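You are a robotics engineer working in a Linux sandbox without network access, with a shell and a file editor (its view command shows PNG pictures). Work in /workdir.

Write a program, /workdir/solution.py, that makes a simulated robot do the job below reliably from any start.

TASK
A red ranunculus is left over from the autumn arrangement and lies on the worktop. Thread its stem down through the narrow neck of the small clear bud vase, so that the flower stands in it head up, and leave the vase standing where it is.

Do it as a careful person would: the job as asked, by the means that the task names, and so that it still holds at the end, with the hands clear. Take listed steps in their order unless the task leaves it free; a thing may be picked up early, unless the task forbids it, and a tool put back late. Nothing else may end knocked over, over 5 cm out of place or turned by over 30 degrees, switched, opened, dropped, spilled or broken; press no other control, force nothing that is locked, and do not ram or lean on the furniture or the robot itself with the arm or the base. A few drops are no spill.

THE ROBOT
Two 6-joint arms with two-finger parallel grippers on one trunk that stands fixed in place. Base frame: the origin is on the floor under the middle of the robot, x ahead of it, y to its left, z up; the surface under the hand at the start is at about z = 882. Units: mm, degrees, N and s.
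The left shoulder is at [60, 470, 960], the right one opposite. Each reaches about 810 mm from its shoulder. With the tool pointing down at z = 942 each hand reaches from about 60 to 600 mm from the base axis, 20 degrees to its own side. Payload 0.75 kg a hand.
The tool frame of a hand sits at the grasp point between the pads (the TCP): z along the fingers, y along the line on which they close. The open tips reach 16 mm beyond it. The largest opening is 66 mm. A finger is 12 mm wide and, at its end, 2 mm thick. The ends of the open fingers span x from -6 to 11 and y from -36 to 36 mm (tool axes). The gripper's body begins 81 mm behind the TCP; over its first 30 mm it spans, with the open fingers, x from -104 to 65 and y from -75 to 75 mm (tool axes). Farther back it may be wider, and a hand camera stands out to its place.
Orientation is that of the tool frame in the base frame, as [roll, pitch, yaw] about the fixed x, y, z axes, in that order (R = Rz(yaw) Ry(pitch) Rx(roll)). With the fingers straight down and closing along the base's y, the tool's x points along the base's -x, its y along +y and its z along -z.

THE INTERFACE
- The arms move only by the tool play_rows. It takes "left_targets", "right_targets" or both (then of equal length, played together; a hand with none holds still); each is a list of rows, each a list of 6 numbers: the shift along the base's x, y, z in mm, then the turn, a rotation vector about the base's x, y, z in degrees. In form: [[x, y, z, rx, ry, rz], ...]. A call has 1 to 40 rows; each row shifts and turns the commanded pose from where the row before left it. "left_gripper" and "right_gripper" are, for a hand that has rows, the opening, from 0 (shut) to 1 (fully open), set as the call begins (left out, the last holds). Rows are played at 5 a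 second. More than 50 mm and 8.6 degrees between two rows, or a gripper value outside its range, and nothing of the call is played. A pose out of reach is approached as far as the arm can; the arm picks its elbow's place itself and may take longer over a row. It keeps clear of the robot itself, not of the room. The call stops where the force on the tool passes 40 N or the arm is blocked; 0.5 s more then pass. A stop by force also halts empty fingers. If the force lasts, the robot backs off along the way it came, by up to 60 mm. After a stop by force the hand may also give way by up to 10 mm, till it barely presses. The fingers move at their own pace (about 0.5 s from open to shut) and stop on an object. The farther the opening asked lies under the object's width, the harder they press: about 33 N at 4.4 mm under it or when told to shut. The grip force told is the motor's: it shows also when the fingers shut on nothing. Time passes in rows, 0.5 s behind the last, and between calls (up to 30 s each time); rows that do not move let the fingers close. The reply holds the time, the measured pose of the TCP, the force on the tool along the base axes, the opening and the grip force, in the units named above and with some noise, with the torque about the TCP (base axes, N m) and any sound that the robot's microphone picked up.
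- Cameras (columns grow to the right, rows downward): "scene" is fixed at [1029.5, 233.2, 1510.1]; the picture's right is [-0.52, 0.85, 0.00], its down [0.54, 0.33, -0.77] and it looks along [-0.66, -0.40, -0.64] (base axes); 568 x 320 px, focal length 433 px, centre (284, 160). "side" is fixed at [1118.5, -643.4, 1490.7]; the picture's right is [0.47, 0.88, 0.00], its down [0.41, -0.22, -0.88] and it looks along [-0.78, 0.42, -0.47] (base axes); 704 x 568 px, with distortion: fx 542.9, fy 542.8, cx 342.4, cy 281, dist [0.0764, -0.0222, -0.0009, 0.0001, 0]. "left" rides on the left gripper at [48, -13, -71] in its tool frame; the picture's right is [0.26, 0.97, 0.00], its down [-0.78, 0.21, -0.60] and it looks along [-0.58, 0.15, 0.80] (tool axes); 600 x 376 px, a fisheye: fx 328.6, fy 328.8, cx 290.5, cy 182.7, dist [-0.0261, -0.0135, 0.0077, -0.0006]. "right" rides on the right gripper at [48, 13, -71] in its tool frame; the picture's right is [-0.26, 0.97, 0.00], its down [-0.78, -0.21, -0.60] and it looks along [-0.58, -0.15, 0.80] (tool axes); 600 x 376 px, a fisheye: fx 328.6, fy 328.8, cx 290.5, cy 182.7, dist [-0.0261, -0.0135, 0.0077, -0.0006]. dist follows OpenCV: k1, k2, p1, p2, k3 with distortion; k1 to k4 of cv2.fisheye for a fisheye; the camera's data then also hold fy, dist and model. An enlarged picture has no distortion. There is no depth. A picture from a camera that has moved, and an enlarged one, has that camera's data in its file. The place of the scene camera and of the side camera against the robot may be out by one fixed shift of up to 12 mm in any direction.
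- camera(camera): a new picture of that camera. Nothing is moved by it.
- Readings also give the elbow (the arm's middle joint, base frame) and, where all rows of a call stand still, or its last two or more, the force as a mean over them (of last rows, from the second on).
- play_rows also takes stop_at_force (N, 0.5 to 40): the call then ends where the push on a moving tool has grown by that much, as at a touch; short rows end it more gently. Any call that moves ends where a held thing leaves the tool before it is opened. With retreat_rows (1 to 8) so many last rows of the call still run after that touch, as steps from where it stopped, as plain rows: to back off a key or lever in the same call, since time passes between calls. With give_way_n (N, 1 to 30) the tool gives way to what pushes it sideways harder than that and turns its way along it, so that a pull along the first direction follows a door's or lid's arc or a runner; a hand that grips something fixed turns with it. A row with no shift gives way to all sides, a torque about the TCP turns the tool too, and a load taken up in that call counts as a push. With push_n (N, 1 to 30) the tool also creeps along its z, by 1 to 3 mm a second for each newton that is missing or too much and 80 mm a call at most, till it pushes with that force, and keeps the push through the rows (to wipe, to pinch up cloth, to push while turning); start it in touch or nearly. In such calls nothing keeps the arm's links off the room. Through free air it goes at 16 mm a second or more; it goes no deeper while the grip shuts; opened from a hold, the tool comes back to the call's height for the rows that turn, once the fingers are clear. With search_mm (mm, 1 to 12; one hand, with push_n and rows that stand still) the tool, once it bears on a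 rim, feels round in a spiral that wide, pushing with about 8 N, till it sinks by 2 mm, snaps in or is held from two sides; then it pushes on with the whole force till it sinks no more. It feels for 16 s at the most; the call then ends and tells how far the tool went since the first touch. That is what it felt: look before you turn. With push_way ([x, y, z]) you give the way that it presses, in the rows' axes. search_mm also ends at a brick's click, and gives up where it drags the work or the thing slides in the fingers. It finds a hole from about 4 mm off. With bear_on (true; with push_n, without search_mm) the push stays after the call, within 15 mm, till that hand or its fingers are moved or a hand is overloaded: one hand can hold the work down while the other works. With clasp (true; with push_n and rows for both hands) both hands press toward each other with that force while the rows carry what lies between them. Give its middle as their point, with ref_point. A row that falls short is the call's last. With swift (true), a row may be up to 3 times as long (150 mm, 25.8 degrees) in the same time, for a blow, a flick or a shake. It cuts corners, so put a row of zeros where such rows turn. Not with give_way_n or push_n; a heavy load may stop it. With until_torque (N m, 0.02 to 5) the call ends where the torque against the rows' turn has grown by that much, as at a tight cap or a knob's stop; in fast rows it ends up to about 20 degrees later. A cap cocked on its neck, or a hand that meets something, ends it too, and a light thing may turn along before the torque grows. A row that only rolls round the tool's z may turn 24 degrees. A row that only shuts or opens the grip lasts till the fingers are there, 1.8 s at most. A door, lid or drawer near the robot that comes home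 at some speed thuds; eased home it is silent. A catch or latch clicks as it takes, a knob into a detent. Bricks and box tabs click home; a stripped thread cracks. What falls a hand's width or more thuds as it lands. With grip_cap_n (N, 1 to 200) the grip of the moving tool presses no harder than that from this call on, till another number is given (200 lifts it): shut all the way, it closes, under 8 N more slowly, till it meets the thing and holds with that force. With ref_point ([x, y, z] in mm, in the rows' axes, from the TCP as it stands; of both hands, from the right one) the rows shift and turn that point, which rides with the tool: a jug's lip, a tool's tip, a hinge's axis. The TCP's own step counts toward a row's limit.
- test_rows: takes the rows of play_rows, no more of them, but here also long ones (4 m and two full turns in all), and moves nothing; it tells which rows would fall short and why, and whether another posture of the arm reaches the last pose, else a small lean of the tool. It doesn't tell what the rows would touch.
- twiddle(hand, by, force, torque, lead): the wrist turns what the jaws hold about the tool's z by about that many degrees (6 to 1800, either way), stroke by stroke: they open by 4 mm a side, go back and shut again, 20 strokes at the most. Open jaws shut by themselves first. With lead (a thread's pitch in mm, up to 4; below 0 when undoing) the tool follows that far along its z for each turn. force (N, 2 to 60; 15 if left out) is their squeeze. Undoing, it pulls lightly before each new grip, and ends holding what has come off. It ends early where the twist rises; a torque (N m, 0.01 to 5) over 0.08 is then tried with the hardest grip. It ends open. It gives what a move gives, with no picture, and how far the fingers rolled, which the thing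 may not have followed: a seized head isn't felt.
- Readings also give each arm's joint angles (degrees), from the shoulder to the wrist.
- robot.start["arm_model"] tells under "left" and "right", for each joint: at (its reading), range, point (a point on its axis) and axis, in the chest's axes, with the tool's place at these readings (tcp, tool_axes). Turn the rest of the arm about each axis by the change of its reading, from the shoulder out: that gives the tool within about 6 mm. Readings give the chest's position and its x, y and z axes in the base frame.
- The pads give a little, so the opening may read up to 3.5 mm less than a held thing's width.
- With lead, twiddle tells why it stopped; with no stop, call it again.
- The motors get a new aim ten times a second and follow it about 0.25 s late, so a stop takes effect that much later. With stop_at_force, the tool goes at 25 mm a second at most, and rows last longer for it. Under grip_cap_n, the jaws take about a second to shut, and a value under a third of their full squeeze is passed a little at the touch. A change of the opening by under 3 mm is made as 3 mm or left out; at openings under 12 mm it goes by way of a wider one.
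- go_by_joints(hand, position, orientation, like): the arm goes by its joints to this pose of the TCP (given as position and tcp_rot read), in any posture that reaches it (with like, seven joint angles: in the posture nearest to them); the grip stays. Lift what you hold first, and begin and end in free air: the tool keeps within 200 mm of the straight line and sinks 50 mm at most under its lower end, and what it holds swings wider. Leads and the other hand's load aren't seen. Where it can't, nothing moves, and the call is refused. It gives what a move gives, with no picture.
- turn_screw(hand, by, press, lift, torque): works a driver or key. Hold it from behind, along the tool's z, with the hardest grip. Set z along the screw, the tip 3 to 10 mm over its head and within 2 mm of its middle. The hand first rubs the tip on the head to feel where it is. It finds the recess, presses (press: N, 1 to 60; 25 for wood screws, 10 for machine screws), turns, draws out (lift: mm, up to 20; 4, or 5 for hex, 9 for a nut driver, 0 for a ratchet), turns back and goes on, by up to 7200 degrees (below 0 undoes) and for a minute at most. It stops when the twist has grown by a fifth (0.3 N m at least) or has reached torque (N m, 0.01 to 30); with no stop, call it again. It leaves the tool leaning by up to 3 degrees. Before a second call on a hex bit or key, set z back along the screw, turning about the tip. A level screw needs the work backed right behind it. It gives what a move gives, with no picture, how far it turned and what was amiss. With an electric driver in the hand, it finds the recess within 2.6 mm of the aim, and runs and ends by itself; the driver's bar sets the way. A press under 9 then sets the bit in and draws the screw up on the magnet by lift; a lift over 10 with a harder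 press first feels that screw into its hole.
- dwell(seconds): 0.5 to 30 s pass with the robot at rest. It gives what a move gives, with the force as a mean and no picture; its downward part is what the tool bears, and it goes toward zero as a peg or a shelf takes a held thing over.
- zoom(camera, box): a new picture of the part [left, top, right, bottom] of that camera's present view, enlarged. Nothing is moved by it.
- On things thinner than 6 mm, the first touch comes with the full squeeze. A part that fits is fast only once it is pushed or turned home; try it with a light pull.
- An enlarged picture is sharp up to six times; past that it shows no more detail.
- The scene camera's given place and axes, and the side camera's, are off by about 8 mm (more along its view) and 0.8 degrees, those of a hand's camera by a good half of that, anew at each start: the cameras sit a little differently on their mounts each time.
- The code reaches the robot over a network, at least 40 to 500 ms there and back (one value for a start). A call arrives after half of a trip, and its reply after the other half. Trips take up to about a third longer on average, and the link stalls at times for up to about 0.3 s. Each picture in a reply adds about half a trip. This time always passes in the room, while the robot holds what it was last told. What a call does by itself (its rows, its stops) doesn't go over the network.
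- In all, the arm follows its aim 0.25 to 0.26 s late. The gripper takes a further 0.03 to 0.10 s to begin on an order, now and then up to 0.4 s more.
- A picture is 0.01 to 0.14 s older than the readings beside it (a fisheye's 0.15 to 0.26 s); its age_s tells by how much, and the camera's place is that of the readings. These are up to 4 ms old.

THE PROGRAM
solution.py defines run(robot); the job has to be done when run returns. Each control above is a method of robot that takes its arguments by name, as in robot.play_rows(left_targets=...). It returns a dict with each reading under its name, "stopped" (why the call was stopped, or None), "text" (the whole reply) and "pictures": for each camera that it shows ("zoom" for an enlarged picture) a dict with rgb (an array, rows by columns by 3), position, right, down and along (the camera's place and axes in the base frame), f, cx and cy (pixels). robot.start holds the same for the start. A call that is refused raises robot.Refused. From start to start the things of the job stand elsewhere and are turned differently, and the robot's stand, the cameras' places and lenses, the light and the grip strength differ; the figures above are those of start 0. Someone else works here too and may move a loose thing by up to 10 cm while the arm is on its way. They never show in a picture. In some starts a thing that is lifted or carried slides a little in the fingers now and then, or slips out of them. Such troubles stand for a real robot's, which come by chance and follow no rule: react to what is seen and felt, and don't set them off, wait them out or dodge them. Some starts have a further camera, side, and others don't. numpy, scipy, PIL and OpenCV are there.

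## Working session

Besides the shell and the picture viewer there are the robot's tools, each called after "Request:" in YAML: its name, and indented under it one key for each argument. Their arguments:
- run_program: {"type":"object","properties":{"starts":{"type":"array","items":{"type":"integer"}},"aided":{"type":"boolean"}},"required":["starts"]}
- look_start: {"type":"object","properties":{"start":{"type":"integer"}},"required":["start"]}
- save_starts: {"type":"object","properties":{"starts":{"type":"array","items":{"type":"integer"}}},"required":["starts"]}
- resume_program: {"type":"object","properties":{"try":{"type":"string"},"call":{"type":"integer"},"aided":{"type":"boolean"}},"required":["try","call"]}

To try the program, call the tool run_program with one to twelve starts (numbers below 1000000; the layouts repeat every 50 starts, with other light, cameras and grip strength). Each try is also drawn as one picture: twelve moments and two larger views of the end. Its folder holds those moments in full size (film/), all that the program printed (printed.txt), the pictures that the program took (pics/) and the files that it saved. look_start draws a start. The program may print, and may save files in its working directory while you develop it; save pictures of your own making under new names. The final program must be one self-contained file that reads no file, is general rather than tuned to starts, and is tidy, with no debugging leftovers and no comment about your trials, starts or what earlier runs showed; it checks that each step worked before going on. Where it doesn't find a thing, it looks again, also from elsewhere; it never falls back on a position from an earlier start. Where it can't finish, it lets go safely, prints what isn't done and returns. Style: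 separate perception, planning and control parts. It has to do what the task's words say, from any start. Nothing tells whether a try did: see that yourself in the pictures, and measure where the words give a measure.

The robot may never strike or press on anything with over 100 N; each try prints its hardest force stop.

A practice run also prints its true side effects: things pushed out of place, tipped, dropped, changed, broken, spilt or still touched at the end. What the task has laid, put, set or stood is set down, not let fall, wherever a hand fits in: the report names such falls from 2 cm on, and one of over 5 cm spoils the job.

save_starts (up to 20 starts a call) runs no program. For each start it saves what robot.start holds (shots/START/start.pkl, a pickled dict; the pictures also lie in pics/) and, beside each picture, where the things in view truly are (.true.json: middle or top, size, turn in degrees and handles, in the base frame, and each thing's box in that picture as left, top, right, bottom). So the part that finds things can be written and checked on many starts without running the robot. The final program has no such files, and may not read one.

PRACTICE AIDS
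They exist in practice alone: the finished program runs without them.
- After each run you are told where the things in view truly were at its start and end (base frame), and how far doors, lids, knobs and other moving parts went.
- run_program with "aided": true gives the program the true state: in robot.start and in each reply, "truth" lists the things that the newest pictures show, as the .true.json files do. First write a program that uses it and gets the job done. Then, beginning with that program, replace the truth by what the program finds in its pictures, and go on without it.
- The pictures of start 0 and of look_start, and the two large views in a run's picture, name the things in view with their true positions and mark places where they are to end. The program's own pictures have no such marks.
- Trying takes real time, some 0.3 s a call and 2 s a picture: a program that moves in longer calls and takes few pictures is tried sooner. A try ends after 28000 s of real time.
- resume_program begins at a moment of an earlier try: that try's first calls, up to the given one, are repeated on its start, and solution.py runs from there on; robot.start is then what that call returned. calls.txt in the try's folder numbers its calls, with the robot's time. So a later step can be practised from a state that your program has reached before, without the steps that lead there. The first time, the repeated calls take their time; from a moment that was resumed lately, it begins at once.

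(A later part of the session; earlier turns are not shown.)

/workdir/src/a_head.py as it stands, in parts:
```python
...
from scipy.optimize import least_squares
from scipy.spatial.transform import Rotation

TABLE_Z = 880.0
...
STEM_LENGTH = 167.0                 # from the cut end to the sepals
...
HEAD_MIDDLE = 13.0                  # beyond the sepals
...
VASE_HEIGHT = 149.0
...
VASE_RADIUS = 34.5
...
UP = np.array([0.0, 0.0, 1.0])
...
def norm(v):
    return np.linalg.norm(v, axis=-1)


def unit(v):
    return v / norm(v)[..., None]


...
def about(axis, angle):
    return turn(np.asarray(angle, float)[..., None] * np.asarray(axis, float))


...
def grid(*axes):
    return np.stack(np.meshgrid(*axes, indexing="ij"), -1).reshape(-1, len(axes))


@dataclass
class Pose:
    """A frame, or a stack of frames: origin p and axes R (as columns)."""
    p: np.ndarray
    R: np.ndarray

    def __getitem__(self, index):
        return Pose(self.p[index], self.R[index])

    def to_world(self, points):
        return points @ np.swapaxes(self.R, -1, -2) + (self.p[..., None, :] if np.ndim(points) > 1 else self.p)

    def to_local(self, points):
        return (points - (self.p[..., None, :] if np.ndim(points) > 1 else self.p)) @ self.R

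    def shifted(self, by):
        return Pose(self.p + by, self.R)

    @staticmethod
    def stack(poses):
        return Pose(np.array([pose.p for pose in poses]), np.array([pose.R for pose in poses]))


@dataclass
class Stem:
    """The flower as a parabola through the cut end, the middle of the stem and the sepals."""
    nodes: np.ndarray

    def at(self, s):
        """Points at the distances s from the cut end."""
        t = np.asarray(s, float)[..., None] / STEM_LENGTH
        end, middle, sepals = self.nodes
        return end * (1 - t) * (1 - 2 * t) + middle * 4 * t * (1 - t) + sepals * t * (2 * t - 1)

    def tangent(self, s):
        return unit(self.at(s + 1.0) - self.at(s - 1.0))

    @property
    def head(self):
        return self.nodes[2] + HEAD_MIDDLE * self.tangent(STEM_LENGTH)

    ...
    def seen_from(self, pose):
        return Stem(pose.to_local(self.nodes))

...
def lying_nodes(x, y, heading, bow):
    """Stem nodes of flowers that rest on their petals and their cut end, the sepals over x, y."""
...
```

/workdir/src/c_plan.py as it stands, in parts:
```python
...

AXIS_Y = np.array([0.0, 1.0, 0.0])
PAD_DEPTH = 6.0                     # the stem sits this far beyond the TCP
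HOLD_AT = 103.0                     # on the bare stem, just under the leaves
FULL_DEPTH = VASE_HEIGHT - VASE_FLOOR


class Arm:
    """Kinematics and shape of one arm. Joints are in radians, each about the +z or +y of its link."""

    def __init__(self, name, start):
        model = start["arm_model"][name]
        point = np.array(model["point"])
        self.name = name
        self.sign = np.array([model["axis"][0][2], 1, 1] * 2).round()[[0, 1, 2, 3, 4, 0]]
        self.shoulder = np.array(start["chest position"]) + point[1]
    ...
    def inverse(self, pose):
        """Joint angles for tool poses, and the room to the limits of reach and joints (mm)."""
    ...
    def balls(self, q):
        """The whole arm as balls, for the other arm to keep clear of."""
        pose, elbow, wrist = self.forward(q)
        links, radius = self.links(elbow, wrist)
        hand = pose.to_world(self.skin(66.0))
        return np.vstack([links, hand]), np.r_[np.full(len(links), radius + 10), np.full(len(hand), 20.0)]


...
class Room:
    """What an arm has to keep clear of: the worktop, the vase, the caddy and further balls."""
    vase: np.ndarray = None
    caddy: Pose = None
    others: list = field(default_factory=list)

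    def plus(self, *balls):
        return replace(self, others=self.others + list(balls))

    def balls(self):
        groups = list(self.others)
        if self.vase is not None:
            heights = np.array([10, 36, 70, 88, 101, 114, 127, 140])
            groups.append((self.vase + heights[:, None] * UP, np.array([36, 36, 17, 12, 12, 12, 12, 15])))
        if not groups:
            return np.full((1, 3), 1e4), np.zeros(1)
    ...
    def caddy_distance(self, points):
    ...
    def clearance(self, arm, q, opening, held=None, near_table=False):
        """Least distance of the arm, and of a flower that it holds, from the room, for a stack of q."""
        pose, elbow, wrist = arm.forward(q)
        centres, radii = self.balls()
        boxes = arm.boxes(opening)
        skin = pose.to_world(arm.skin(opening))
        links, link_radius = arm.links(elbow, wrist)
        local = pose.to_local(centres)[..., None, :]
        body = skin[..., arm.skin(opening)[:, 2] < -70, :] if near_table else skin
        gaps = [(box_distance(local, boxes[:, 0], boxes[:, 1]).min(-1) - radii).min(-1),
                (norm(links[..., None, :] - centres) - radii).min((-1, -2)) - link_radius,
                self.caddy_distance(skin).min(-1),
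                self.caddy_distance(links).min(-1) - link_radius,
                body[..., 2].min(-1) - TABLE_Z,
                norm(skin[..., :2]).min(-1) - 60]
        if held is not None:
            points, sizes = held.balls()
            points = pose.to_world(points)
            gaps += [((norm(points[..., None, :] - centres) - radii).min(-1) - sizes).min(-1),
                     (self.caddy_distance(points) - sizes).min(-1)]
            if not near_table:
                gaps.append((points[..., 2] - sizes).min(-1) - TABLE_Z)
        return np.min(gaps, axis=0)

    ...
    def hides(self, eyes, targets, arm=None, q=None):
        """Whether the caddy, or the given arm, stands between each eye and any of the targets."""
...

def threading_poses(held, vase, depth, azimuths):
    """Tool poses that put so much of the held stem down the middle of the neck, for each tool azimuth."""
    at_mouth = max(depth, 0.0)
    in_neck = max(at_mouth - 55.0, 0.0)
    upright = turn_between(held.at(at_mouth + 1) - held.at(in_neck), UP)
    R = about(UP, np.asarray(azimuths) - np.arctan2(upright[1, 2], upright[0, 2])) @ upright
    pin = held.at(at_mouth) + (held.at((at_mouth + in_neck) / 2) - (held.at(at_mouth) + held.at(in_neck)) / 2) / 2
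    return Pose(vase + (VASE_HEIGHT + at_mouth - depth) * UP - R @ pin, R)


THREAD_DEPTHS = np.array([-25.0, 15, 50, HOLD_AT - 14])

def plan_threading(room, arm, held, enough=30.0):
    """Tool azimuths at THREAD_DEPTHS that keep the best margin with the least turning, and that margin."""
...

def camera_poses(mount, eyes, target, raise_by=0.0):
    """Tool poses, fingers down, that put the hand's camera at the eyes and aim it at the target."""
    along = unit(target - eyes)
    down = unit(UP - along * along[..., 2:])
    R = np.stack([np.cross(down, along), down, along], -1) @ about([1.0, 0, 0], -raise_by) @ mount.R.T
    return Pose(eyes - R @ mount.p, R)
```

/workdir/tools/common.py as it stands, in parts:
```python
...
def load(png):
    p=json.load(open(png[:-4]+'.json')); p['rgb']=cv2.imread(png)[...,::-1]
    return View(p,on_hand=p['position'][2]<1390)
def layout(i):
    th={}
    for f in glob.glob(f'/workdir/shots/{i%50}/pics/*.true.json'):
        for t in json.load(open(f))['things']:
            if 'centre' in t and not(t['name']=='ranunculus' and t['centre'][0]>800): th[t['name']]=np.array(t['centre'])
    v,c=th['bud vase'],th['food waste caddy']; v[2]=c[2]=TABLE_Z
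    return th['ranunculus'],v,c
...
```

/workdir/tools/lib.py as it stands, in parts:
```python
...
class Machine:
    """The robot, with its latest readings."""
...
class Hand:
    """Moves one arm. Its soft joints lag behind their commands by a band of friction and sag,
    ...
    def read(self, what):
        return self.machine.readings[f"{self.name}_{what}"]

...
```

View /workdir/view/a.png

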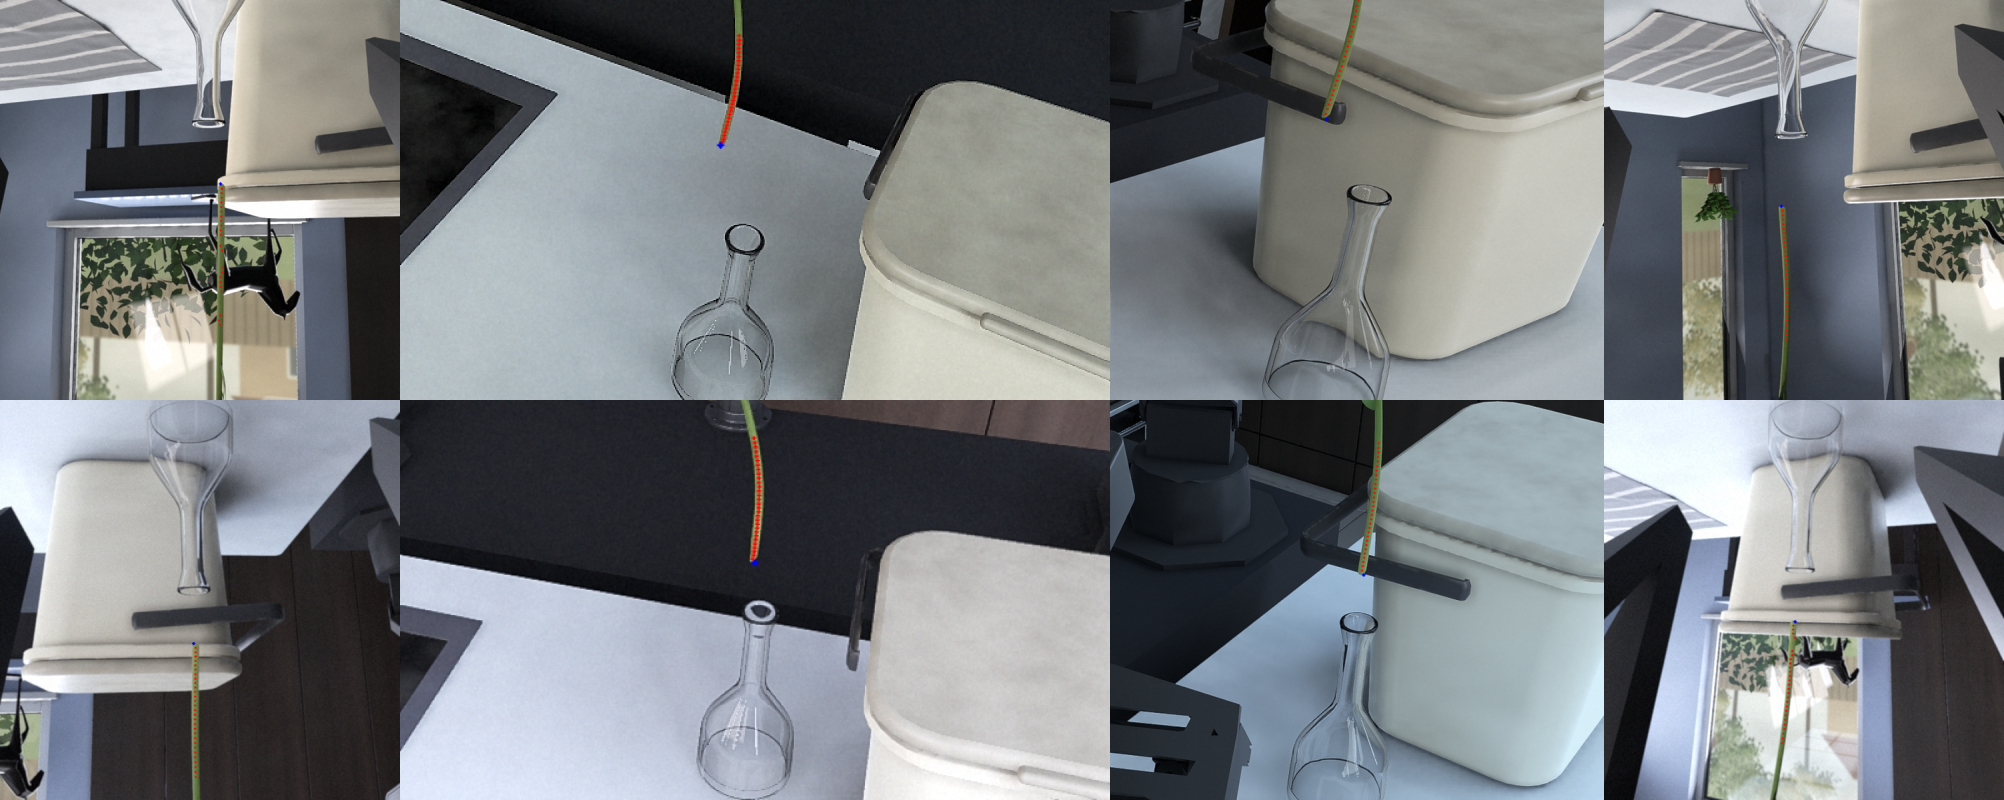

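```bash
cd /workdir; python - <<'E'
p='src/c_plan.py'; s=open(p).read()
a=s.index("AXIS_Y ="); b=s.index("class Arm:")
s=s[:a]+'''AXIS_Y = np.array([0.0, 1.0, 0.0])
HOLD_AT = 105.0                     # on the bare stem, just under the leaves
PICK_OPENING = 26.0
RELEASE_OPENING = 50.0
TIP_GAP = 2.5                       # between fingertips and worktop
RIM_GAP = 15.0                      # between the held point of the stem and the rim
THREAD_DEPTHS = np.array([-30.0, 15, 50, HOLD_AT - RIM_GAP])
ENOUGH = 30.0                       # a margin beyond which more is no better


'''+s[b:]
s=s.replace('''    others: list = field(default_factory=list)

    def plus''','''    others: list = field(default_factory=list)
    floor: float = TABLE_Z

    def plus''')
s=s.replace("body[..., 2].min(-1) - TABLE_Z,","body[..., 2].min(-1) - self.floor,")
s=s.replace("gaps.append((points[..., 2] - sizes).min(-1) - TABLE_Z)","gaps.append((points[..., 2] - sizes).min(-1) - self.floor)")
a=s.index("@dataclass\nclass Grasp"); b=s.index("def threading_poses")
s=s[:a]+'''@dataclass
class Grasp:
    """A hold on a lying stem: where along it, leaning toward the head and rolled about it (degrees)."""
    arm: Arm
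    at: float
    lean: float
    roll: float

    @property
    def awkwardness(self):
        """What a leaning or rolled hold costs, in mm of margin."""
        return 0.05 * self.lean + 0.5 * max(self.lean - 18, 0) + 0.1 * abs(self.roll) + 0.3 * max(abs(self.roll) - 15, 0)

    def pose(self, stem, back=0.0):
        """The tool pose with the fingertips just over the worktop, or drawn back from there with the leaves in view."""
        point, along = stem.at(self.at), stem.tangent(self.at)
        lean, roll = np.radians([self.lean, self.roll])
        plumb = unit(along * along[..., 2:] - UP)
        down = np.cos(roll) * plumb + np.sin(roll) * np.cross(along, plumb)
        z = np.cos(lean) * down - np.sin(lean) * along
        x = np.cos(lean) * along + np.sin(lean) * down
        R = np.stack([x, np.cross(z, x), z], -1)
        tips = grid([-6, 7], [-PICK_OPENING / 2 - 2, PICK_OPENING / 2 + 2], [16])
        spare = point[..., 2] + (R[..., 2, :] @ tips.T).min(-1) - TABLE_Z - TIP_GAP
        depth = np.clip(spare / z[..., 2], 2, 11)[..., None]
        return Pose(point - (depth + back) * z + 0.2 * back * x, R)

    def margin(self, room, stem):
        """The margin of the way down to a lying flower, or to each of a stack of them."""
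        poses = Pose.stack([self.pose(stem, back) for back in (0, 25, 55)])
        return room.margin(self.arm, poses, PICK_OPENING + 10, near_table=True).min(0)


def grasps(arms, places=(HOLD_AT,)):
    return [Grasp(*choice) for choice in itertools.product(arms, places, (0, 10, 18, 25, 30), (0, -15, 15, -28, 28))]


def plan_hover(room, grasp, stem):
    """A pose high over the lying flower from which the hand's camera sees it."""
    point = stem.at(grasp.at)
    axis = unit(np.cross(UP, grasp.arm.shoulder - point))
    poses = []
    for back, tilt in itertools.product((170, 135, 100), (0, 10, 20, 30)):
        pose, R = grasp.pose(stem, back), about(axis, np.radians(tilt))
        poses.append(Pose(point + R @ (pose.p - point), R @ pose.R))
    margins = room.margin(grasp.arm, Pose.stack(poses), 66.0)
    return poses[(np.minimum(margins, 50) - 1.5 * np.arange(len(poses))).argmax()]


'''+s[b:]
a=s.index("THREAD_DEPTHS = np.array([-25.0"); b=s.index("def camera_poses")
s=s[:a]+'''def plan_threading(room, arm, held):
    """Tool azimuths at THREAD_DEPTHS that keep the best margin with the least turning, and that margin."""
    azimuths = np.radians(np.arange(-120, 150, 5.0))
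    depths = np.r_[THREAD_DEPTHS[:-1], holding_place(held) - RIM_GAP]
    poses = [threading_poses(held, room.vase, depth, azimuths) for depth in depths]
    margins = np.array([replace(room, vase=None).margin(arm, pose, opening)
                        for pose, opening in zip(poses, (5.0, 5.0, 5.0, RELEASE_OPENING / 2))])
    rolls = np.array([arm.inverse(pose)[0][:, [3, 5]] for pose in poses])
    costs = np.maximum(ENOUGH - margins, 0) ** 2 / 10 - 0.05 * np.minimum(margins, 70)
    swing = np.degrees(np.abs(azimuths[:, None] - azimuths))
    total, choices = costs[0], []
    for k in range(1, len(costs)):
        flips = np.abs(rolls[k][:, None] - rolls[k - 1]).max(-1) > np.radians(60)
        step = total + 0.1 * swing + 0.01 * swing ** 2 + 1e6 * flips
        choices.append(step.argmin(1))
        total = step.min(1) + costs[k]
    chain = [total.argmin()]
    for choice in reversed(choices):
        chain.insert(0, choice[chain[0]])
    return azimuths[chain], margins[np.arange(len(chain)), chain].min()


def holding_place(held):
    """How far from its cut end a stem, given in the tool frame, passes between the pads."""
    s = np.arange(0.0, STEM_LENGTH)
    return s[np.abs(held.at(s)[:, 0]).argmin()]


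def places_on_worktop(room, stem):
    """Poses (x, y, heading, bow) for the flower that are free and lie among things that the worktop bears."""
    corners = room.caddy.to_world(grid([-70, 70], [-80, 80], [0])) if room.caddy else np.zeros((0, 3))
    hull = ConvexHull(np.vstack([stem.nodes, stem.head + grid([-15, 15], [-15, 15], [0]), room.vase, corners])[:, :2])
    steps = np.arange(-150, 151, 25.0)
    moves = grid(steps, steps, np.radians([-60, -30, 0, 30, 60]), [0])
    nodes = lying_nodes(*(stem.lying + moves).T)
    points = Stem(np.moveaxis(nodes, 1, 0)[:, :, None]).at(np.linspace(0, STEM_LENGTH + HEAD_MIDDLE, 7))
    borne = (points[..., :2] @ hull.equations[:, :2].T + hull.equations[:, 2]).max((1, 2)) < 15
    free = np.minimum(norm((points - room.vase)[..., :2]) - VASE_RADIUS, room.caddy_distance(points)).min(1) > 55
    return (stem.lying + moves)[borne & free]


def plan_pick(room, arms, stem):
    """A hold for threading the flower, and None; or, where no hold suits both the flower's place
    and the vase's, a hold for moving it and the place where it should lie instead."""
    threading = {(g.arm, g.lean): plan_threading(room, g.arm, stem.seen_from(g.pose(stem)))[1]
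                 for g in grasps(arms) if g.roll == 0}

    def worth(grasp, flowers):
        return np.minimum(grasp.margin(room, flowers), min(threading[grasp.arm, grasp.lean], ENOUGH)) - grasp.awkwardness

    direct = max(grasps(arms), key=lambda g: worth(g, stem))
    value = worth(direct, stem)
    places = places_on_worktop(room, stem) if value < ENOUGH / 2 else []
    if len(places):
        flowers = Stem(np.moveaxis(lying_nodes(*places.T), 1, 0))
        usable = [g for g in grasps(arms) if abs(g.roll) < 20 and threading[g.arm, g.lean] - g.awkwardness > value + 5]
        movers = sorted(grasps(arms, (HOLD_AT, HOLD_AT - 35)), key=lambda g: g.awkwardness - min(g.margin(room, stem), ENOUGH))[:12]
        moving = np.array([np.minimum(g.margin(room, flowers), min(g.margin(room, stem), ENOUGH)) - g.awkwardness for g in movers])
        then = np.max([worth(g, flowers) for g in usable] + [np.full(len(places), -np.inf)], axis=0)
        values = np.minimum(moving.max(0), then) - 0.02 * norm(flowers.nodes - stem.nodes[:, None]).max(0)
        best = values.argmax()
        if values[best] > max(value + 4, -5):
            return movers[moving[:, best].argmax()], Stem(flowers.nodes[:, best])
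    return (direct if value + direct.awkwardness > 2 else None), None


def camera_poses(mount, eyes, target):
    """Tool poses, fingers down, that put the hand's camera at the eyes and aim it at the target."""
    along = unit(target - eyes)
    down = unit(UP - along * along[..., 2:])
    R = np.stack([np.cross(down, along), down, along], -1) @ mount.R.T
    return Pose(eyes - R @ mount.p, R)


def spread(eyes, vase):
    """How well views from the eyes fix an upright line over the vase: 0 from one side, 1 from two at right angles."""
    sides = unit((np.reshape(eyes, (-1, 3)) - vase)[:, :2])
    return np.linalg.eigvalsh(sides.T @ sides)[0]


def plan_vantages(room, arm, mount, holder, postures, eyes_known, eyes_tried):
    """Tool poses from which the free hand's camera sees the mouth past the holding arm, the most telling first."""
    mouth = room.vase + VASE_HEIGHT * UP
    azimuth, rise, distance = grid(np.radians(np.arange(-180, 180, 15.0)), np.radians([30, 40, 50, 60]), [250, 320, 400]).T
    eyes = mouth + distance[:, None] * np.stack([np.cos(azimuth) * np.cos(rise), np.sin(azimuth) * np.cos(rise), np.sin(rise)], 1)
    poses = camera_poses(mount, eyes, mouth - 15 * UP)
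    margins = room.plus(*map(holder.balls, postures)).margin(arm, poses, 66.0)
    usable = (margins > 15) & ~room.hides(eyes, mouth + np.outer([-60, -30, 0], UP), holder, postures[0])
    for tried in eyes_tried:
        usable &= norm(eyes - tried) > 90
    hidden = room.hides(eyes, mouth + np.outer([-50, -20], UP), holder, postures[-1])
    spreads = np.array([spread(eyes_known + [eye], room.vase) for eye in eyes])
    values = (100 * np.minimum(spreads, 0.6) - 0.7 * np.degrees(rise) - 0.08 * distance - 0.8 * np.maximum(55 - margins, 0)
              - 20 * hidden)
    return [poses[k] for k in np.argsort(-values) if usable[k]]


def parking_pose(arm):
    """Fingers down, drawn in and out to the arm's own side."""
    offset = [200, 40, 240] if arm.name == "left" else [220, -170, 200]
    return Pose(arm.shoulder + offset, np.diag([-1.0, 1.0, -1.0]))


def lookout_poses(arm, mount):
    """Tool poses from which the hand's camera surveys the worktop from high up."""
    side = np.sign(arm.shoulder[1])
    return [camera_poses(mount, np.array(eye) * [1, side, 1], np.array(target) * [1, side, 1])
            for eye, target in (([400.0, 170, 1290], [480.0, -110, 920]), ([260.0, 40, 1290], [490.0, 0, 920]))]
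'''
open(p,'w').write(s)
p='src/a_head.py'; s=open(p).read()
s=s.replace("from scipy.spatial.transform","from scipy.spatial import ConvexHull\nfrom scipy.spatial.transform")
open(p,'w').write(s)
E
cat > tools/t2.py <<'E'
from common import *
import time
st=pickle.load(open(f'shots/0/start.pkl','rb'))
class R_: start=st
M=Machine(R_); H={n:Hand(M,n) for n in('left','right')}; arms=[h.arm for h in H.values()]
for h in H.values(): print([ (np.degrees(h.arm.inverse(p)[0]).round(),h.arm.inverse(p)[1].round(),p.p) for p in [parking_pose(h.arm)]+lookout_poses(h.arm,h.mount)])
for i in range(40):
    st=pickle.load(open(f'shots/{i}/start.pkl','rb'))
    f,v,c=layout(i); stem=Stem(lying_nodes(f[0]-60,f[1]+49,np.radians(140.6),10.))
    room=Room(v,Pose(c,np.eye(3))); out=f'{i:2d} f{f[:2]} v{v[:2]} '; t=time.time()
    for k in range(3):
        g,pl=plan_pick(room,arms,stem)
        if g is None: out+=' NONE'; break
        out+=f' | {g.arm.name[0]} {g.at:.0f} {g.lean:2d} {g.roll:3d} pick {g.margin(room,stem):3.0f} hov {room.margin(g.arm,Pose.stack([plan_hover(room,g,stem)]),66.)[0]:3.0f}'
        if pl is None: break
        out+=f' move {(pl.lying-stem.lying)[:3]*[1,1,57.3]}'; stem=pl
    if g:
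        held=stem.seen_from(g.pose(stem)); az,mg=plan_threading(room,g.arm,held)
        out+=f' thr {mg:3.0f} {np.degrees(az).round().astype(int)}'
        qs=[g.arm.inverse(threading_poses(held,v,d,a))[0] for d,a in zip(THREAD_DEPTHS,az)]
        o=H['left' if g.arm.name=='right' else 'right']; eye=np.array(st['pictures']['scene']['position'])
        for known in ([eye],[]):
          tried=[]
          for k in range(2-len(known)):
            P=plan_vantages(room,o.arm,o.mount,g.arm,qs,known,tried)
            if not P: out+=' novant'; break
            e=P[0].to_world(o.mount.p); d=e-v-149*UP; known=known+[e]; tried.append(e)
            out+=f' az{np.degrees(np.arctan2(d[1],d[0])):4.0f}/{np.degrees(np.arcsin(d[2]/norm(d))):2.0f}/{norm(d):.0f}'
          out+=f' sp{spread(known,v):.2f}'
    print(out,round(time.time()-t,1))
E
python tools/t2.py
```

```text
[(array([ 11., -23.,  85.,   0., 118.,  11.]), np.float64(19.0), array([ 260. ,  509.9, 1200. ])), (array([-44.,  35.,  12.,  -1., 131.,  44.]), np.float64(-110.0), array([ 413.96,  120.27, 1220.44])), (array([-60.,  37.,  12.,  -5., 134., -38.]), np.float64(-124.0), array([ 303.47,   32.2 , 1215.46]))]
[(array([-38., -13.,  84.,   0., 108., -38.]), np.float64(47.0), array([ 280. , -640.1, 1160. ])), (array([ 44.,  35.,  12.,   1., 131., -44.]), np.float64(-110.0), array([ 413.84, -120.47, 1220.02])), (array([ 60.,  37.,  12.,   5., 134.,  38.]), np.float64(-124.0), array([ 303.19,  -32.19, 1215.07]))]
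 0 f[510. -31.] v[601. 129.]  | r 105  0 -28 pick  52 hov 127 move [-25. 100. -30.] | l 105  0 -15 pick  30 hov  75 thr  29 [15 20 25 30] novant sp0.00 novant sp0.00 0.5
 1 f[460. -31.] v[468. 131.]  | r 105  0 -15 pick  73 hov 141 thr  33 [35 35 35 35] az 165/30/400 sp0.95 az 165/30/400 az-180/30/400 sp0.03 0.4
 2 f[460.  19.] v[359. 161.]  | l 105 18   0 pick  43 hov  57 thr  52 [25 25 25 25] az -90/30/400 sp0.03 az -90/30/400 az-105/30/400 sp0.03 0.3
 3 f[510. -81.] v[626.  68.]  | r 70  0 -15 pick  63 hov 130 move [  0. 100. -30.] | l 105 18   0 pick  12 hov  11 thr   7 [-15  -5   0  10] novant sp0.00 novant sp0.00 0.5
 4 f[460. -81.] v[511.  82.]  | r 105  0   0 pick  30 hov 140 thr  36 [70 70 70 70] az 165/30/320 sp0.88 az 165/30/320 az 150/40/400 sp0.03 0.3
 5 f[460. -31.] v[438. 122.]  | r 105  0 -15 pick  73 hov 141 thr  41 [30 30 30 30] az 135/40/320 sp0.35 az 135/40/320 az-180/30/400 sp0.29 0.4
 6 f[460.  19.] v[353. 168.]  | l 105 18   0 pick  43 hov  57 thr  45 [25 25 25 25] az -90/30/400 sp0.38 az -90/30/400 az-105/30/400 sp0.03 0.3
 7 f[460. -31.] v[481. 106.]  | r 105  0 -15 pick  69 hov 141 thr  48 [30 30 30 30] az 135/40/320 sp0.59 az 135/40/320 az-180/30/400 sp0.29 0.4
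 8 f[460. -31.] v[407. 114.]  | r 105  0 -15 pick  73 hov 139 thr  59 [85 85 85 85] az-180/30/320 sp0.66 az-180/30/320 az 120/40/320 sp0.50 0.4
 9 f[460.  19.] v[354. 182.]  | l 105 18   0 pick  47 hov  57 thr  31 [20 20 20 20] az-120/30/400 sp0.06 az-105/30/400 az-120/30/400 sp0.03 0.3
10 f[460. -31.] v[429. 113.]  | r 105  0 -15 pick  71 hov 141 thr  50 [30 30 30 30] az 135/40/320 sp0.59 az 135/40/320 az 165/30/400 sp0.13 0.4
11 f[510.  19.] v[495. 166.]  | l 105 25 -15 pick  42 hov  73 thr  33 [20 20 20 20] az-120/30/400 sp0.33 az-120/30/400 novant sp0.00 0.3
12 f[460. -81.] v[344.  77.]  | r 105  0   0 pick  30 hov 140 thr  48 [85 85 85 85] az 120/30/250 sp0.97 az 120/30/250 az-180/30/250 sp0.50 0.4
13 f[460. -81.] v[496.  56.]  | r 105  0   0 pick  30 hov 140 thr  55 [75 75 75 75] az 135/40/320 sp0.50 az 150/30/320 az-180/30/320 sp0.13 0.3
14 f[510. -81.] v[507.  71.]  | r 105  0 -15 pick  73 hov 141 thr  39 [75 75 75 75] az-180/30/320 sp0.73 az 165/30/320 az 150/30/400 sp0.03 0.3
15 f[460.  19.] v[469. 158.]  | l 105 18   0 pick  29 hov  57 thr  52 [30 30 30 30] az-120/30/400 sp0.40 az-120/30/400 novant sp0.00 0.3
16 f[510. -31.] v[573. 116.]  | r 70 18 -15 pick  34 hov 107 move [-25.  25.   0.] | l 105 25   0 pick  43 hov  58 thr  29 [ 5 10 15 20] novant sp-0.00 novant sp0.00 0.4
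17 f[460.  19.] v[376. 157.]  | l 105 18   0 pick  43 hov  48 thr  56 [25 25 25 25] az -90/30/400 sp0.40 az-105/30/400 az -90/30/400 sp0.03 0.3
18 f[460. -31.] v[512. 125.]  | l 105 25   0 pick  36 hov  72 thr  29 [15 20 25 25] az-120/30/400 sp0.79 az-120/30/400 novant sp0.00 0.3
19 f[460. -31.] v[419. 117.]  | r 105  0 -15 pick  73 hov 141 thr  46 [30 30 30 30] az 165/30/400 sp0.29 az 135/40/320 az 165/30/400 sp0.13 0.4
20 f[460. -81.] v[527.  66.]  | r 105  0   0 pick  30 hov 140 thr  47 [70 70 70 70] az 150/30/320 sp0.77 az 165/30/320 az 135/40/250 sp0.13 0.3
21 f[460.  19.] v[470. 171.]  | l 105 18   0 pick  41 hov  57 thr  39 [30 30 30 30] az-120/30/400 sp0.40 az-120/30/400 novant sp0.00 0.3
22 f[460. -81.] v[483.  85.]  | r 105  0   0 pick  30 hov 140 thr  34 [75 75 75 75] az-180/30/320 sp0.72 az-180/30/320 az 150/40/320 sp0.13 0.3
23 f[510. -31.] v[549. 108.]  | r 70 18 -15 pick  34 hov 107 move [-25.  25.   0.] | l 105 25   0 pick  43 hov  58 thr  28 [ 5 10 15 15] az-135/30/400 sp0.77 az-135/30/400 az-120/30/400 sp0.03 0.5
24 f[460.  19.] v[391. 166.]  | l 105 18   0 pick  51 hov  48 thr  47 [25 25 25 25] az-120/30/400 sp0.62 az-105/30/400 az-120/30/400 sp0.03 0.3
25 f[510.  19.] v[609. 179.]  | l 105 25   0 pick  45 hov  77 thr  34 [10 15 20 30] novant sp0.00 novant sp0.00 0.2
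26 f[460. -31.] v[429. 125.]  | r 105  0 -15 pick  73 hov 141 thr  38 [30 30 30 30] az 135/40/320 sp0.53 az 135/40/320 az 165/30/400 sp0.13 0.4
27 f[460. -31.] v[497. 133.]  | l 105 25   0 pick  36 hov  72 thr  30 [20 25 30 30] az-120/30/400 sp0.25 az-120/30/400 novant sp0.00 0.3
28 f[510. -81.] v[399.  72.]  | r 105  0 -15 pick  73 hov 141 thr  55 [85 85 85 85] az 105/30/320 sp0.46 az 120/30/250 az-180/30/320 sp0.50 0.4
29 f[460. -81.] v[573.  63.]  | r 105  0   0 pick  30 hov 140 thr  27 [25 25 25 25] az 165/30/400 sp0.82 az 165/30/400 az 150/30/320 sp0.03 0.3
30 f[460. -81.] v[459.  79.]  | r 105  0   0 pick  30 hov 140 thr  41 [80 80 80 80] az 165/30/320 sp0.76 az-180/30/320 az 150/30/320 sp0.13 0.3
31 f[460.  19.] v[449. 177.]  | l 105 18   0 pick  41 hov  57 thr  36 [35 35 35 35] az-120/30/400 sp0.02 az-120/30/400 novant sp0.00 0.3
32 f[460.  19.] v[326. 174.]  | l 105 18   0 pick  42 hov  57 thr  43 [0 0 0 0] az-105/30/320 sp0.52 az-105/30/320 az-120/30/400 sp0.03 0.3
33 f[510. -81.] v[593.  67.]  | r 105  0 -15 pick  73 hov 141 thr  11 [40 30 25 25] az 165/30/400 sp0.65 az 165/30/400 az 150/30/320 sp0.03 0.4
34 f[460. -31.] v[559. 117.]  | l 105 25   0 pick  36 hov  72 thr  28 [ 5 10 15 20] az-135/30/400 sp0.17 az-135/30/400 novant sp0.00 0.3
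35 f[460.  19.] v[499. 154.]  | l 105 18   0 pick  45 hov  57 thr  56 [25 30 30 30] az-120/30/400 sp0.58 az-120/30/400 novant sp0.00 0.3
36 f[460.  19.] v[511. 194.]  | l 105 18   0 pick  56 hov  57 thr  25 [30 30 35 35] novant sp-0.00 novant sp0.00 0.2
37 f[460. -31.] v[374. 121.]  | r 105  0 -15 pick  73 hov 141 thr  55 [90 90 90 90] az 120/30/320 sp0.31 az 120/30/320 az-180/30/320 sp0.50 0.4
38 f[460.  19.] v[363. 158.]  | l 105 18   0 pick  42 hov  56 thr  55 [25 25 25 25] az -90/30/400 sp0.67 az -90/30/400 az-105/30/400 sp0.03 0.3
39 f[460. -31.] v[534. 126.]  | l 105 25   0 pick  36 hov  72 thr  28 [10 15 20 25] az-135/30/400 sp0.65 az-120/30/400 az-135/30/400 sp0.03 0.3
```

```bash
cd /workdir; python - <<'E'
p='src/c_plan.py'; s=open(p).read()
a=s.index("def camera_poses"); b=s.index("def spread(")
s=s[:a]+'''def camera_poses(room, arm, mount, eyes, target):
    """Tool poses that put the hand's camera at the eyes and aim it at the target, each rolled
    about its view to where the arm has the most room; and their margins."""
    along = unit(target - eyes)
    down = unit(UP - along * along[..., 2:])
    rolls = np.radians(np.arange(-180, 180, 30.0))
    R = np.stack([np.cross(down, along), down, along], -1) @ about(UP, rolls)[:, None] @ mount.R.T
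    poses = Pose(eyes - R @ mount.p, R)
    margins = np.array([room.margin(arm, poses[k], 66.0) for k in range(len(rolls))])
    best = (np.minimum(margins, 70) - 3 * np.abs(rolls)[:, None]).argmax(0), np.arange(len(eyes))
    return poses[best], margins[best]


'''+s[b:]
s=s.replace('''    poses = camera_poses(mount, eyes, mouth - 15 * UP)
    margins = room.plus(*map(holder.balls, postures)).margin(arm, poses, 66.0)
''','''    poses, margins = camera_poses(room.plus(holder.balls(postures[0]), holder.balls(postures[-1])), arm, mount, eyes, mouth - 15 * UP)
''')
s=s.replace("[250, 320, 400]).T","[250, 330, 420]).T").replace("offset = [200, 40, 240]","offset = [225, 40, 225]")
a=s.index("def lookout_poses")
s=s[:a]+'''def plan_lookouts(room, arm, mount):
    """Tool poses from which the hand's camera surveys the worktop from high up."""
    eyes = np.array([[400.0, 230, 1290], [290, 140, 1290]]) * [1, np.sign(arm.shoulder[1]), 1]
    poses, margins = camera_poses(room, arm, mount, eyes, np.array([480.0, 100, TABLE_Z + 70]))
    return [poses[k] for k in range(len(eyes)) if margins[k] > 10]
'''
open(p,'w').write(s)
E
sed -i 's/lookout_poses(h.arm,h.mount)/plan_lookouts(Room(floor=1090.),h.arm,h.mount)/' tools/t2.py
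python tools/t2.py | sed 's/.*thr/thr/'
```

```text
[(array([ 10., -20.,  86.,   0., 114.,  10.]), np.float64(30.0), array([ 285. ,  509.9, 1185. ])), (array([-51.,   2.,  68.,  34.,  82., 108.]), np.float64(102.0), array([ 420.55,  201.25, 1210.89])), (array([-42.,   4.,  60., -22.,  91., -72.]), np.float64(74.0), array([ 330.71,  129.16, 1214.29]))]
[(array([-38., -13.,  84.,   0., 108., -38.]), np.float64(47.0), array([ 280. , -640.1, 1160. ])), (array([ 47.,   3.,  62., -16.,  80., -94.]), np.float64(79.0), array([ 416.43, -172.1 , 1227.39])), (array([ 73.,   7.,  65., -49.,  86., -75.]), np.float64(91.0), array([ 328.15,  -96.42, 1225.3 ]))]
thr  29 [15 20 25 30] az -90/30/330 sp0.76 az -90/30/330 az-135/30/420 sp0.29 0.7
thr  33 [35 35 35 35] az 150/40/420 sp0.79 az 135/50/330 az  45/50/250 sp1.00 1.5
thr  52 [25 25 25 25] az -60/30/330 sp0.29 az -60/30/330 az-120/30/420 sp0.50 0.8
thr   7 [-15  -5   0  10] az-105/30/330 sp0.62 az-105/30/330 az-165/30/420 sp0.50 0.9
thr  36 [70 70 70 70] az 165/30/330 sp0.88 az 165/30/330 az  90/60/330 sp0.74 1.2
thr  41 [30 30 30 30] az  90/60/330 sp0.92 az 135/40/330 az  45/50/250 sp1.00 1.5
thr  45 [25 25 25 25] az -75/30/330 sp0.60 az -60/30/330 az-120/30/420 sp0.50 0.8
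thr  48 [30 30 30 30] az 135/40/330 sp0.59 az 135/40/330 az  75/50/330 sp0.50 1.3
thr  59 [85 85 85 85] az-180/30/250 sp0.66 az 165/30/250 az  60/50/330 sp0.74 1.6
thr  31 [20 20 20 20] az -60/30/330 sp0.24 az -60/30/330 az-120/30/420 sp0.50 0.8
thr  50 [30 30 30 30] az 135/40/330 sp0.59 az 135/40/330 az  60/50/330 sp0.74 1.6
thr  33 [20 20 20 20] az -75/30/330 sp0.95 az-105/30/330 az -75/30/330 sp0.13 0.6
thr  48 [85 85 85 85] az 120/30/250 sp0.97 az 120/30/250 az-180/30/250 sp0.50 1.6
thr  55 [75 75 75 75] az 120/50/330 sp0.74 az-180/30/330 az 105/50/330 sp0.74 1.1
thr  39 [75 75 75 75] az-180/30/330 sp0.73 az 165/30/250 az  90/60/330 sp0.74 1.2
thr  52 [30 30 30 30] az-120/30/420 sp0.40 az -75/30/330 az-120/30/420 sp0.29 0.6
thr  29 [ 5 10 15 20] az-135/30/420 sp0.57 az-105/30/330 az -90/30/420 sp0.03 0.8
thr  56 [25 25 25 25] az -75/30/330 sp0.63 az -60/30/330 az-120/30/420 sp0.50 0.8
thr  29 [15 20 25 25] az-105/30/330 sp0.54 az -75/30/330 az-135/30/420 sp0.50 0.6
thr  46 [30 30 30 30] az  60/50/330 sp0.51 az 135/40/330 az  60/50/330 sp0.74 1.4
thr  47 [70 70 70 70] az 150/40/330 sp0.77 az 165/30/330 az  90/60/330 sp0.74 1.1
thr  39 [30 30 30 30] az-120/30/420 sp0.40 az -75/30/330 az-120/30/420 sp0.29 0.6
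thr  34 [75 75 75 75] az-180/30/330 sp0.72 az-180/30/330 az 105/60/330 sp0.74 1.3
thr  28 [ 5 10 15 15] az-135/30/420 sp0.77 az-105/30/330 az -75/30/330 sp0.13 0.8
thr  47 [25 25 25 25] az-120/30/420 sp0.62 az -60/30/330 az-120/30/420 sp0.50 0.8
thr  34 [10 15 20 30] az-135/30/420 sp0.66 az -90/30/330 az-150/30/420 sp0.50 0.4
thr  38 [30 30 30 30] az 135/40/330 sp0.53 az 135/40/330 az  60/60/330 sp0.74 1.5
thr  30 [20 25 30 30] az-135/30/420 sp0.45 az -75/30/330 az-135/30/420 sp0.50 0.6
thr  55 [85 85 85 85] az  75/50/330 sp0.95 az 120/30/250 az-165/40/330 sp0.74 1.4
thr  27 [25 25 25 25] az 150/30/330 sp0.92 az 120/50/330 az-180/30/420 sp0.50 0.9
thr  41 [80 80 80 80] az 165/30/250 sp0.76 az 165/30/250 az  90/60/330 sp0.74 1.3
thr  36 [35 35 35 35] az -75/30/330 sp0.16 az -75/30/330 az-135/30/420 sp0.50 0.6
thr  43 [0 0 0 0] az -75/30/250 sp0.97 az -75/30/250 az-120/30/330 sp0.29 0.8
thr  11 [40 30 25 25] az 135/50/330 sp0.83 az 120/50/330 az-165/30/420 sp0.74 1.0
thr  28 [ 5 10 15 20] az -90/30/330 sp0.82 az-105/30/330 az -90/30/420 sp0.03 0.6
thr  56 [25 30 30 30] az-120/30/420 sp0.58 az -75/30/330 az-120/30/420 sp0.29 0.6
thr  25 [30 30 35 35] az-120/30/420 sp0.28 az -75/30/330 az-120/30/420 sp0.29 0.5
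thr  55 [90 90 90 90] az  90/50/330 sp0.77 az 120/30/250 az-180/30/250 sp0.50 1.6
thr  55 [25 25 25 25] az -90/30/330 sp0.67 az -60/30/330 az-120/30/420 sp0.50 0.8
thr  28 [10 15 20 25] az-135/30/420 sp0.65 az -75/30/330 az-135/30/420 sp0.50 0.6
```

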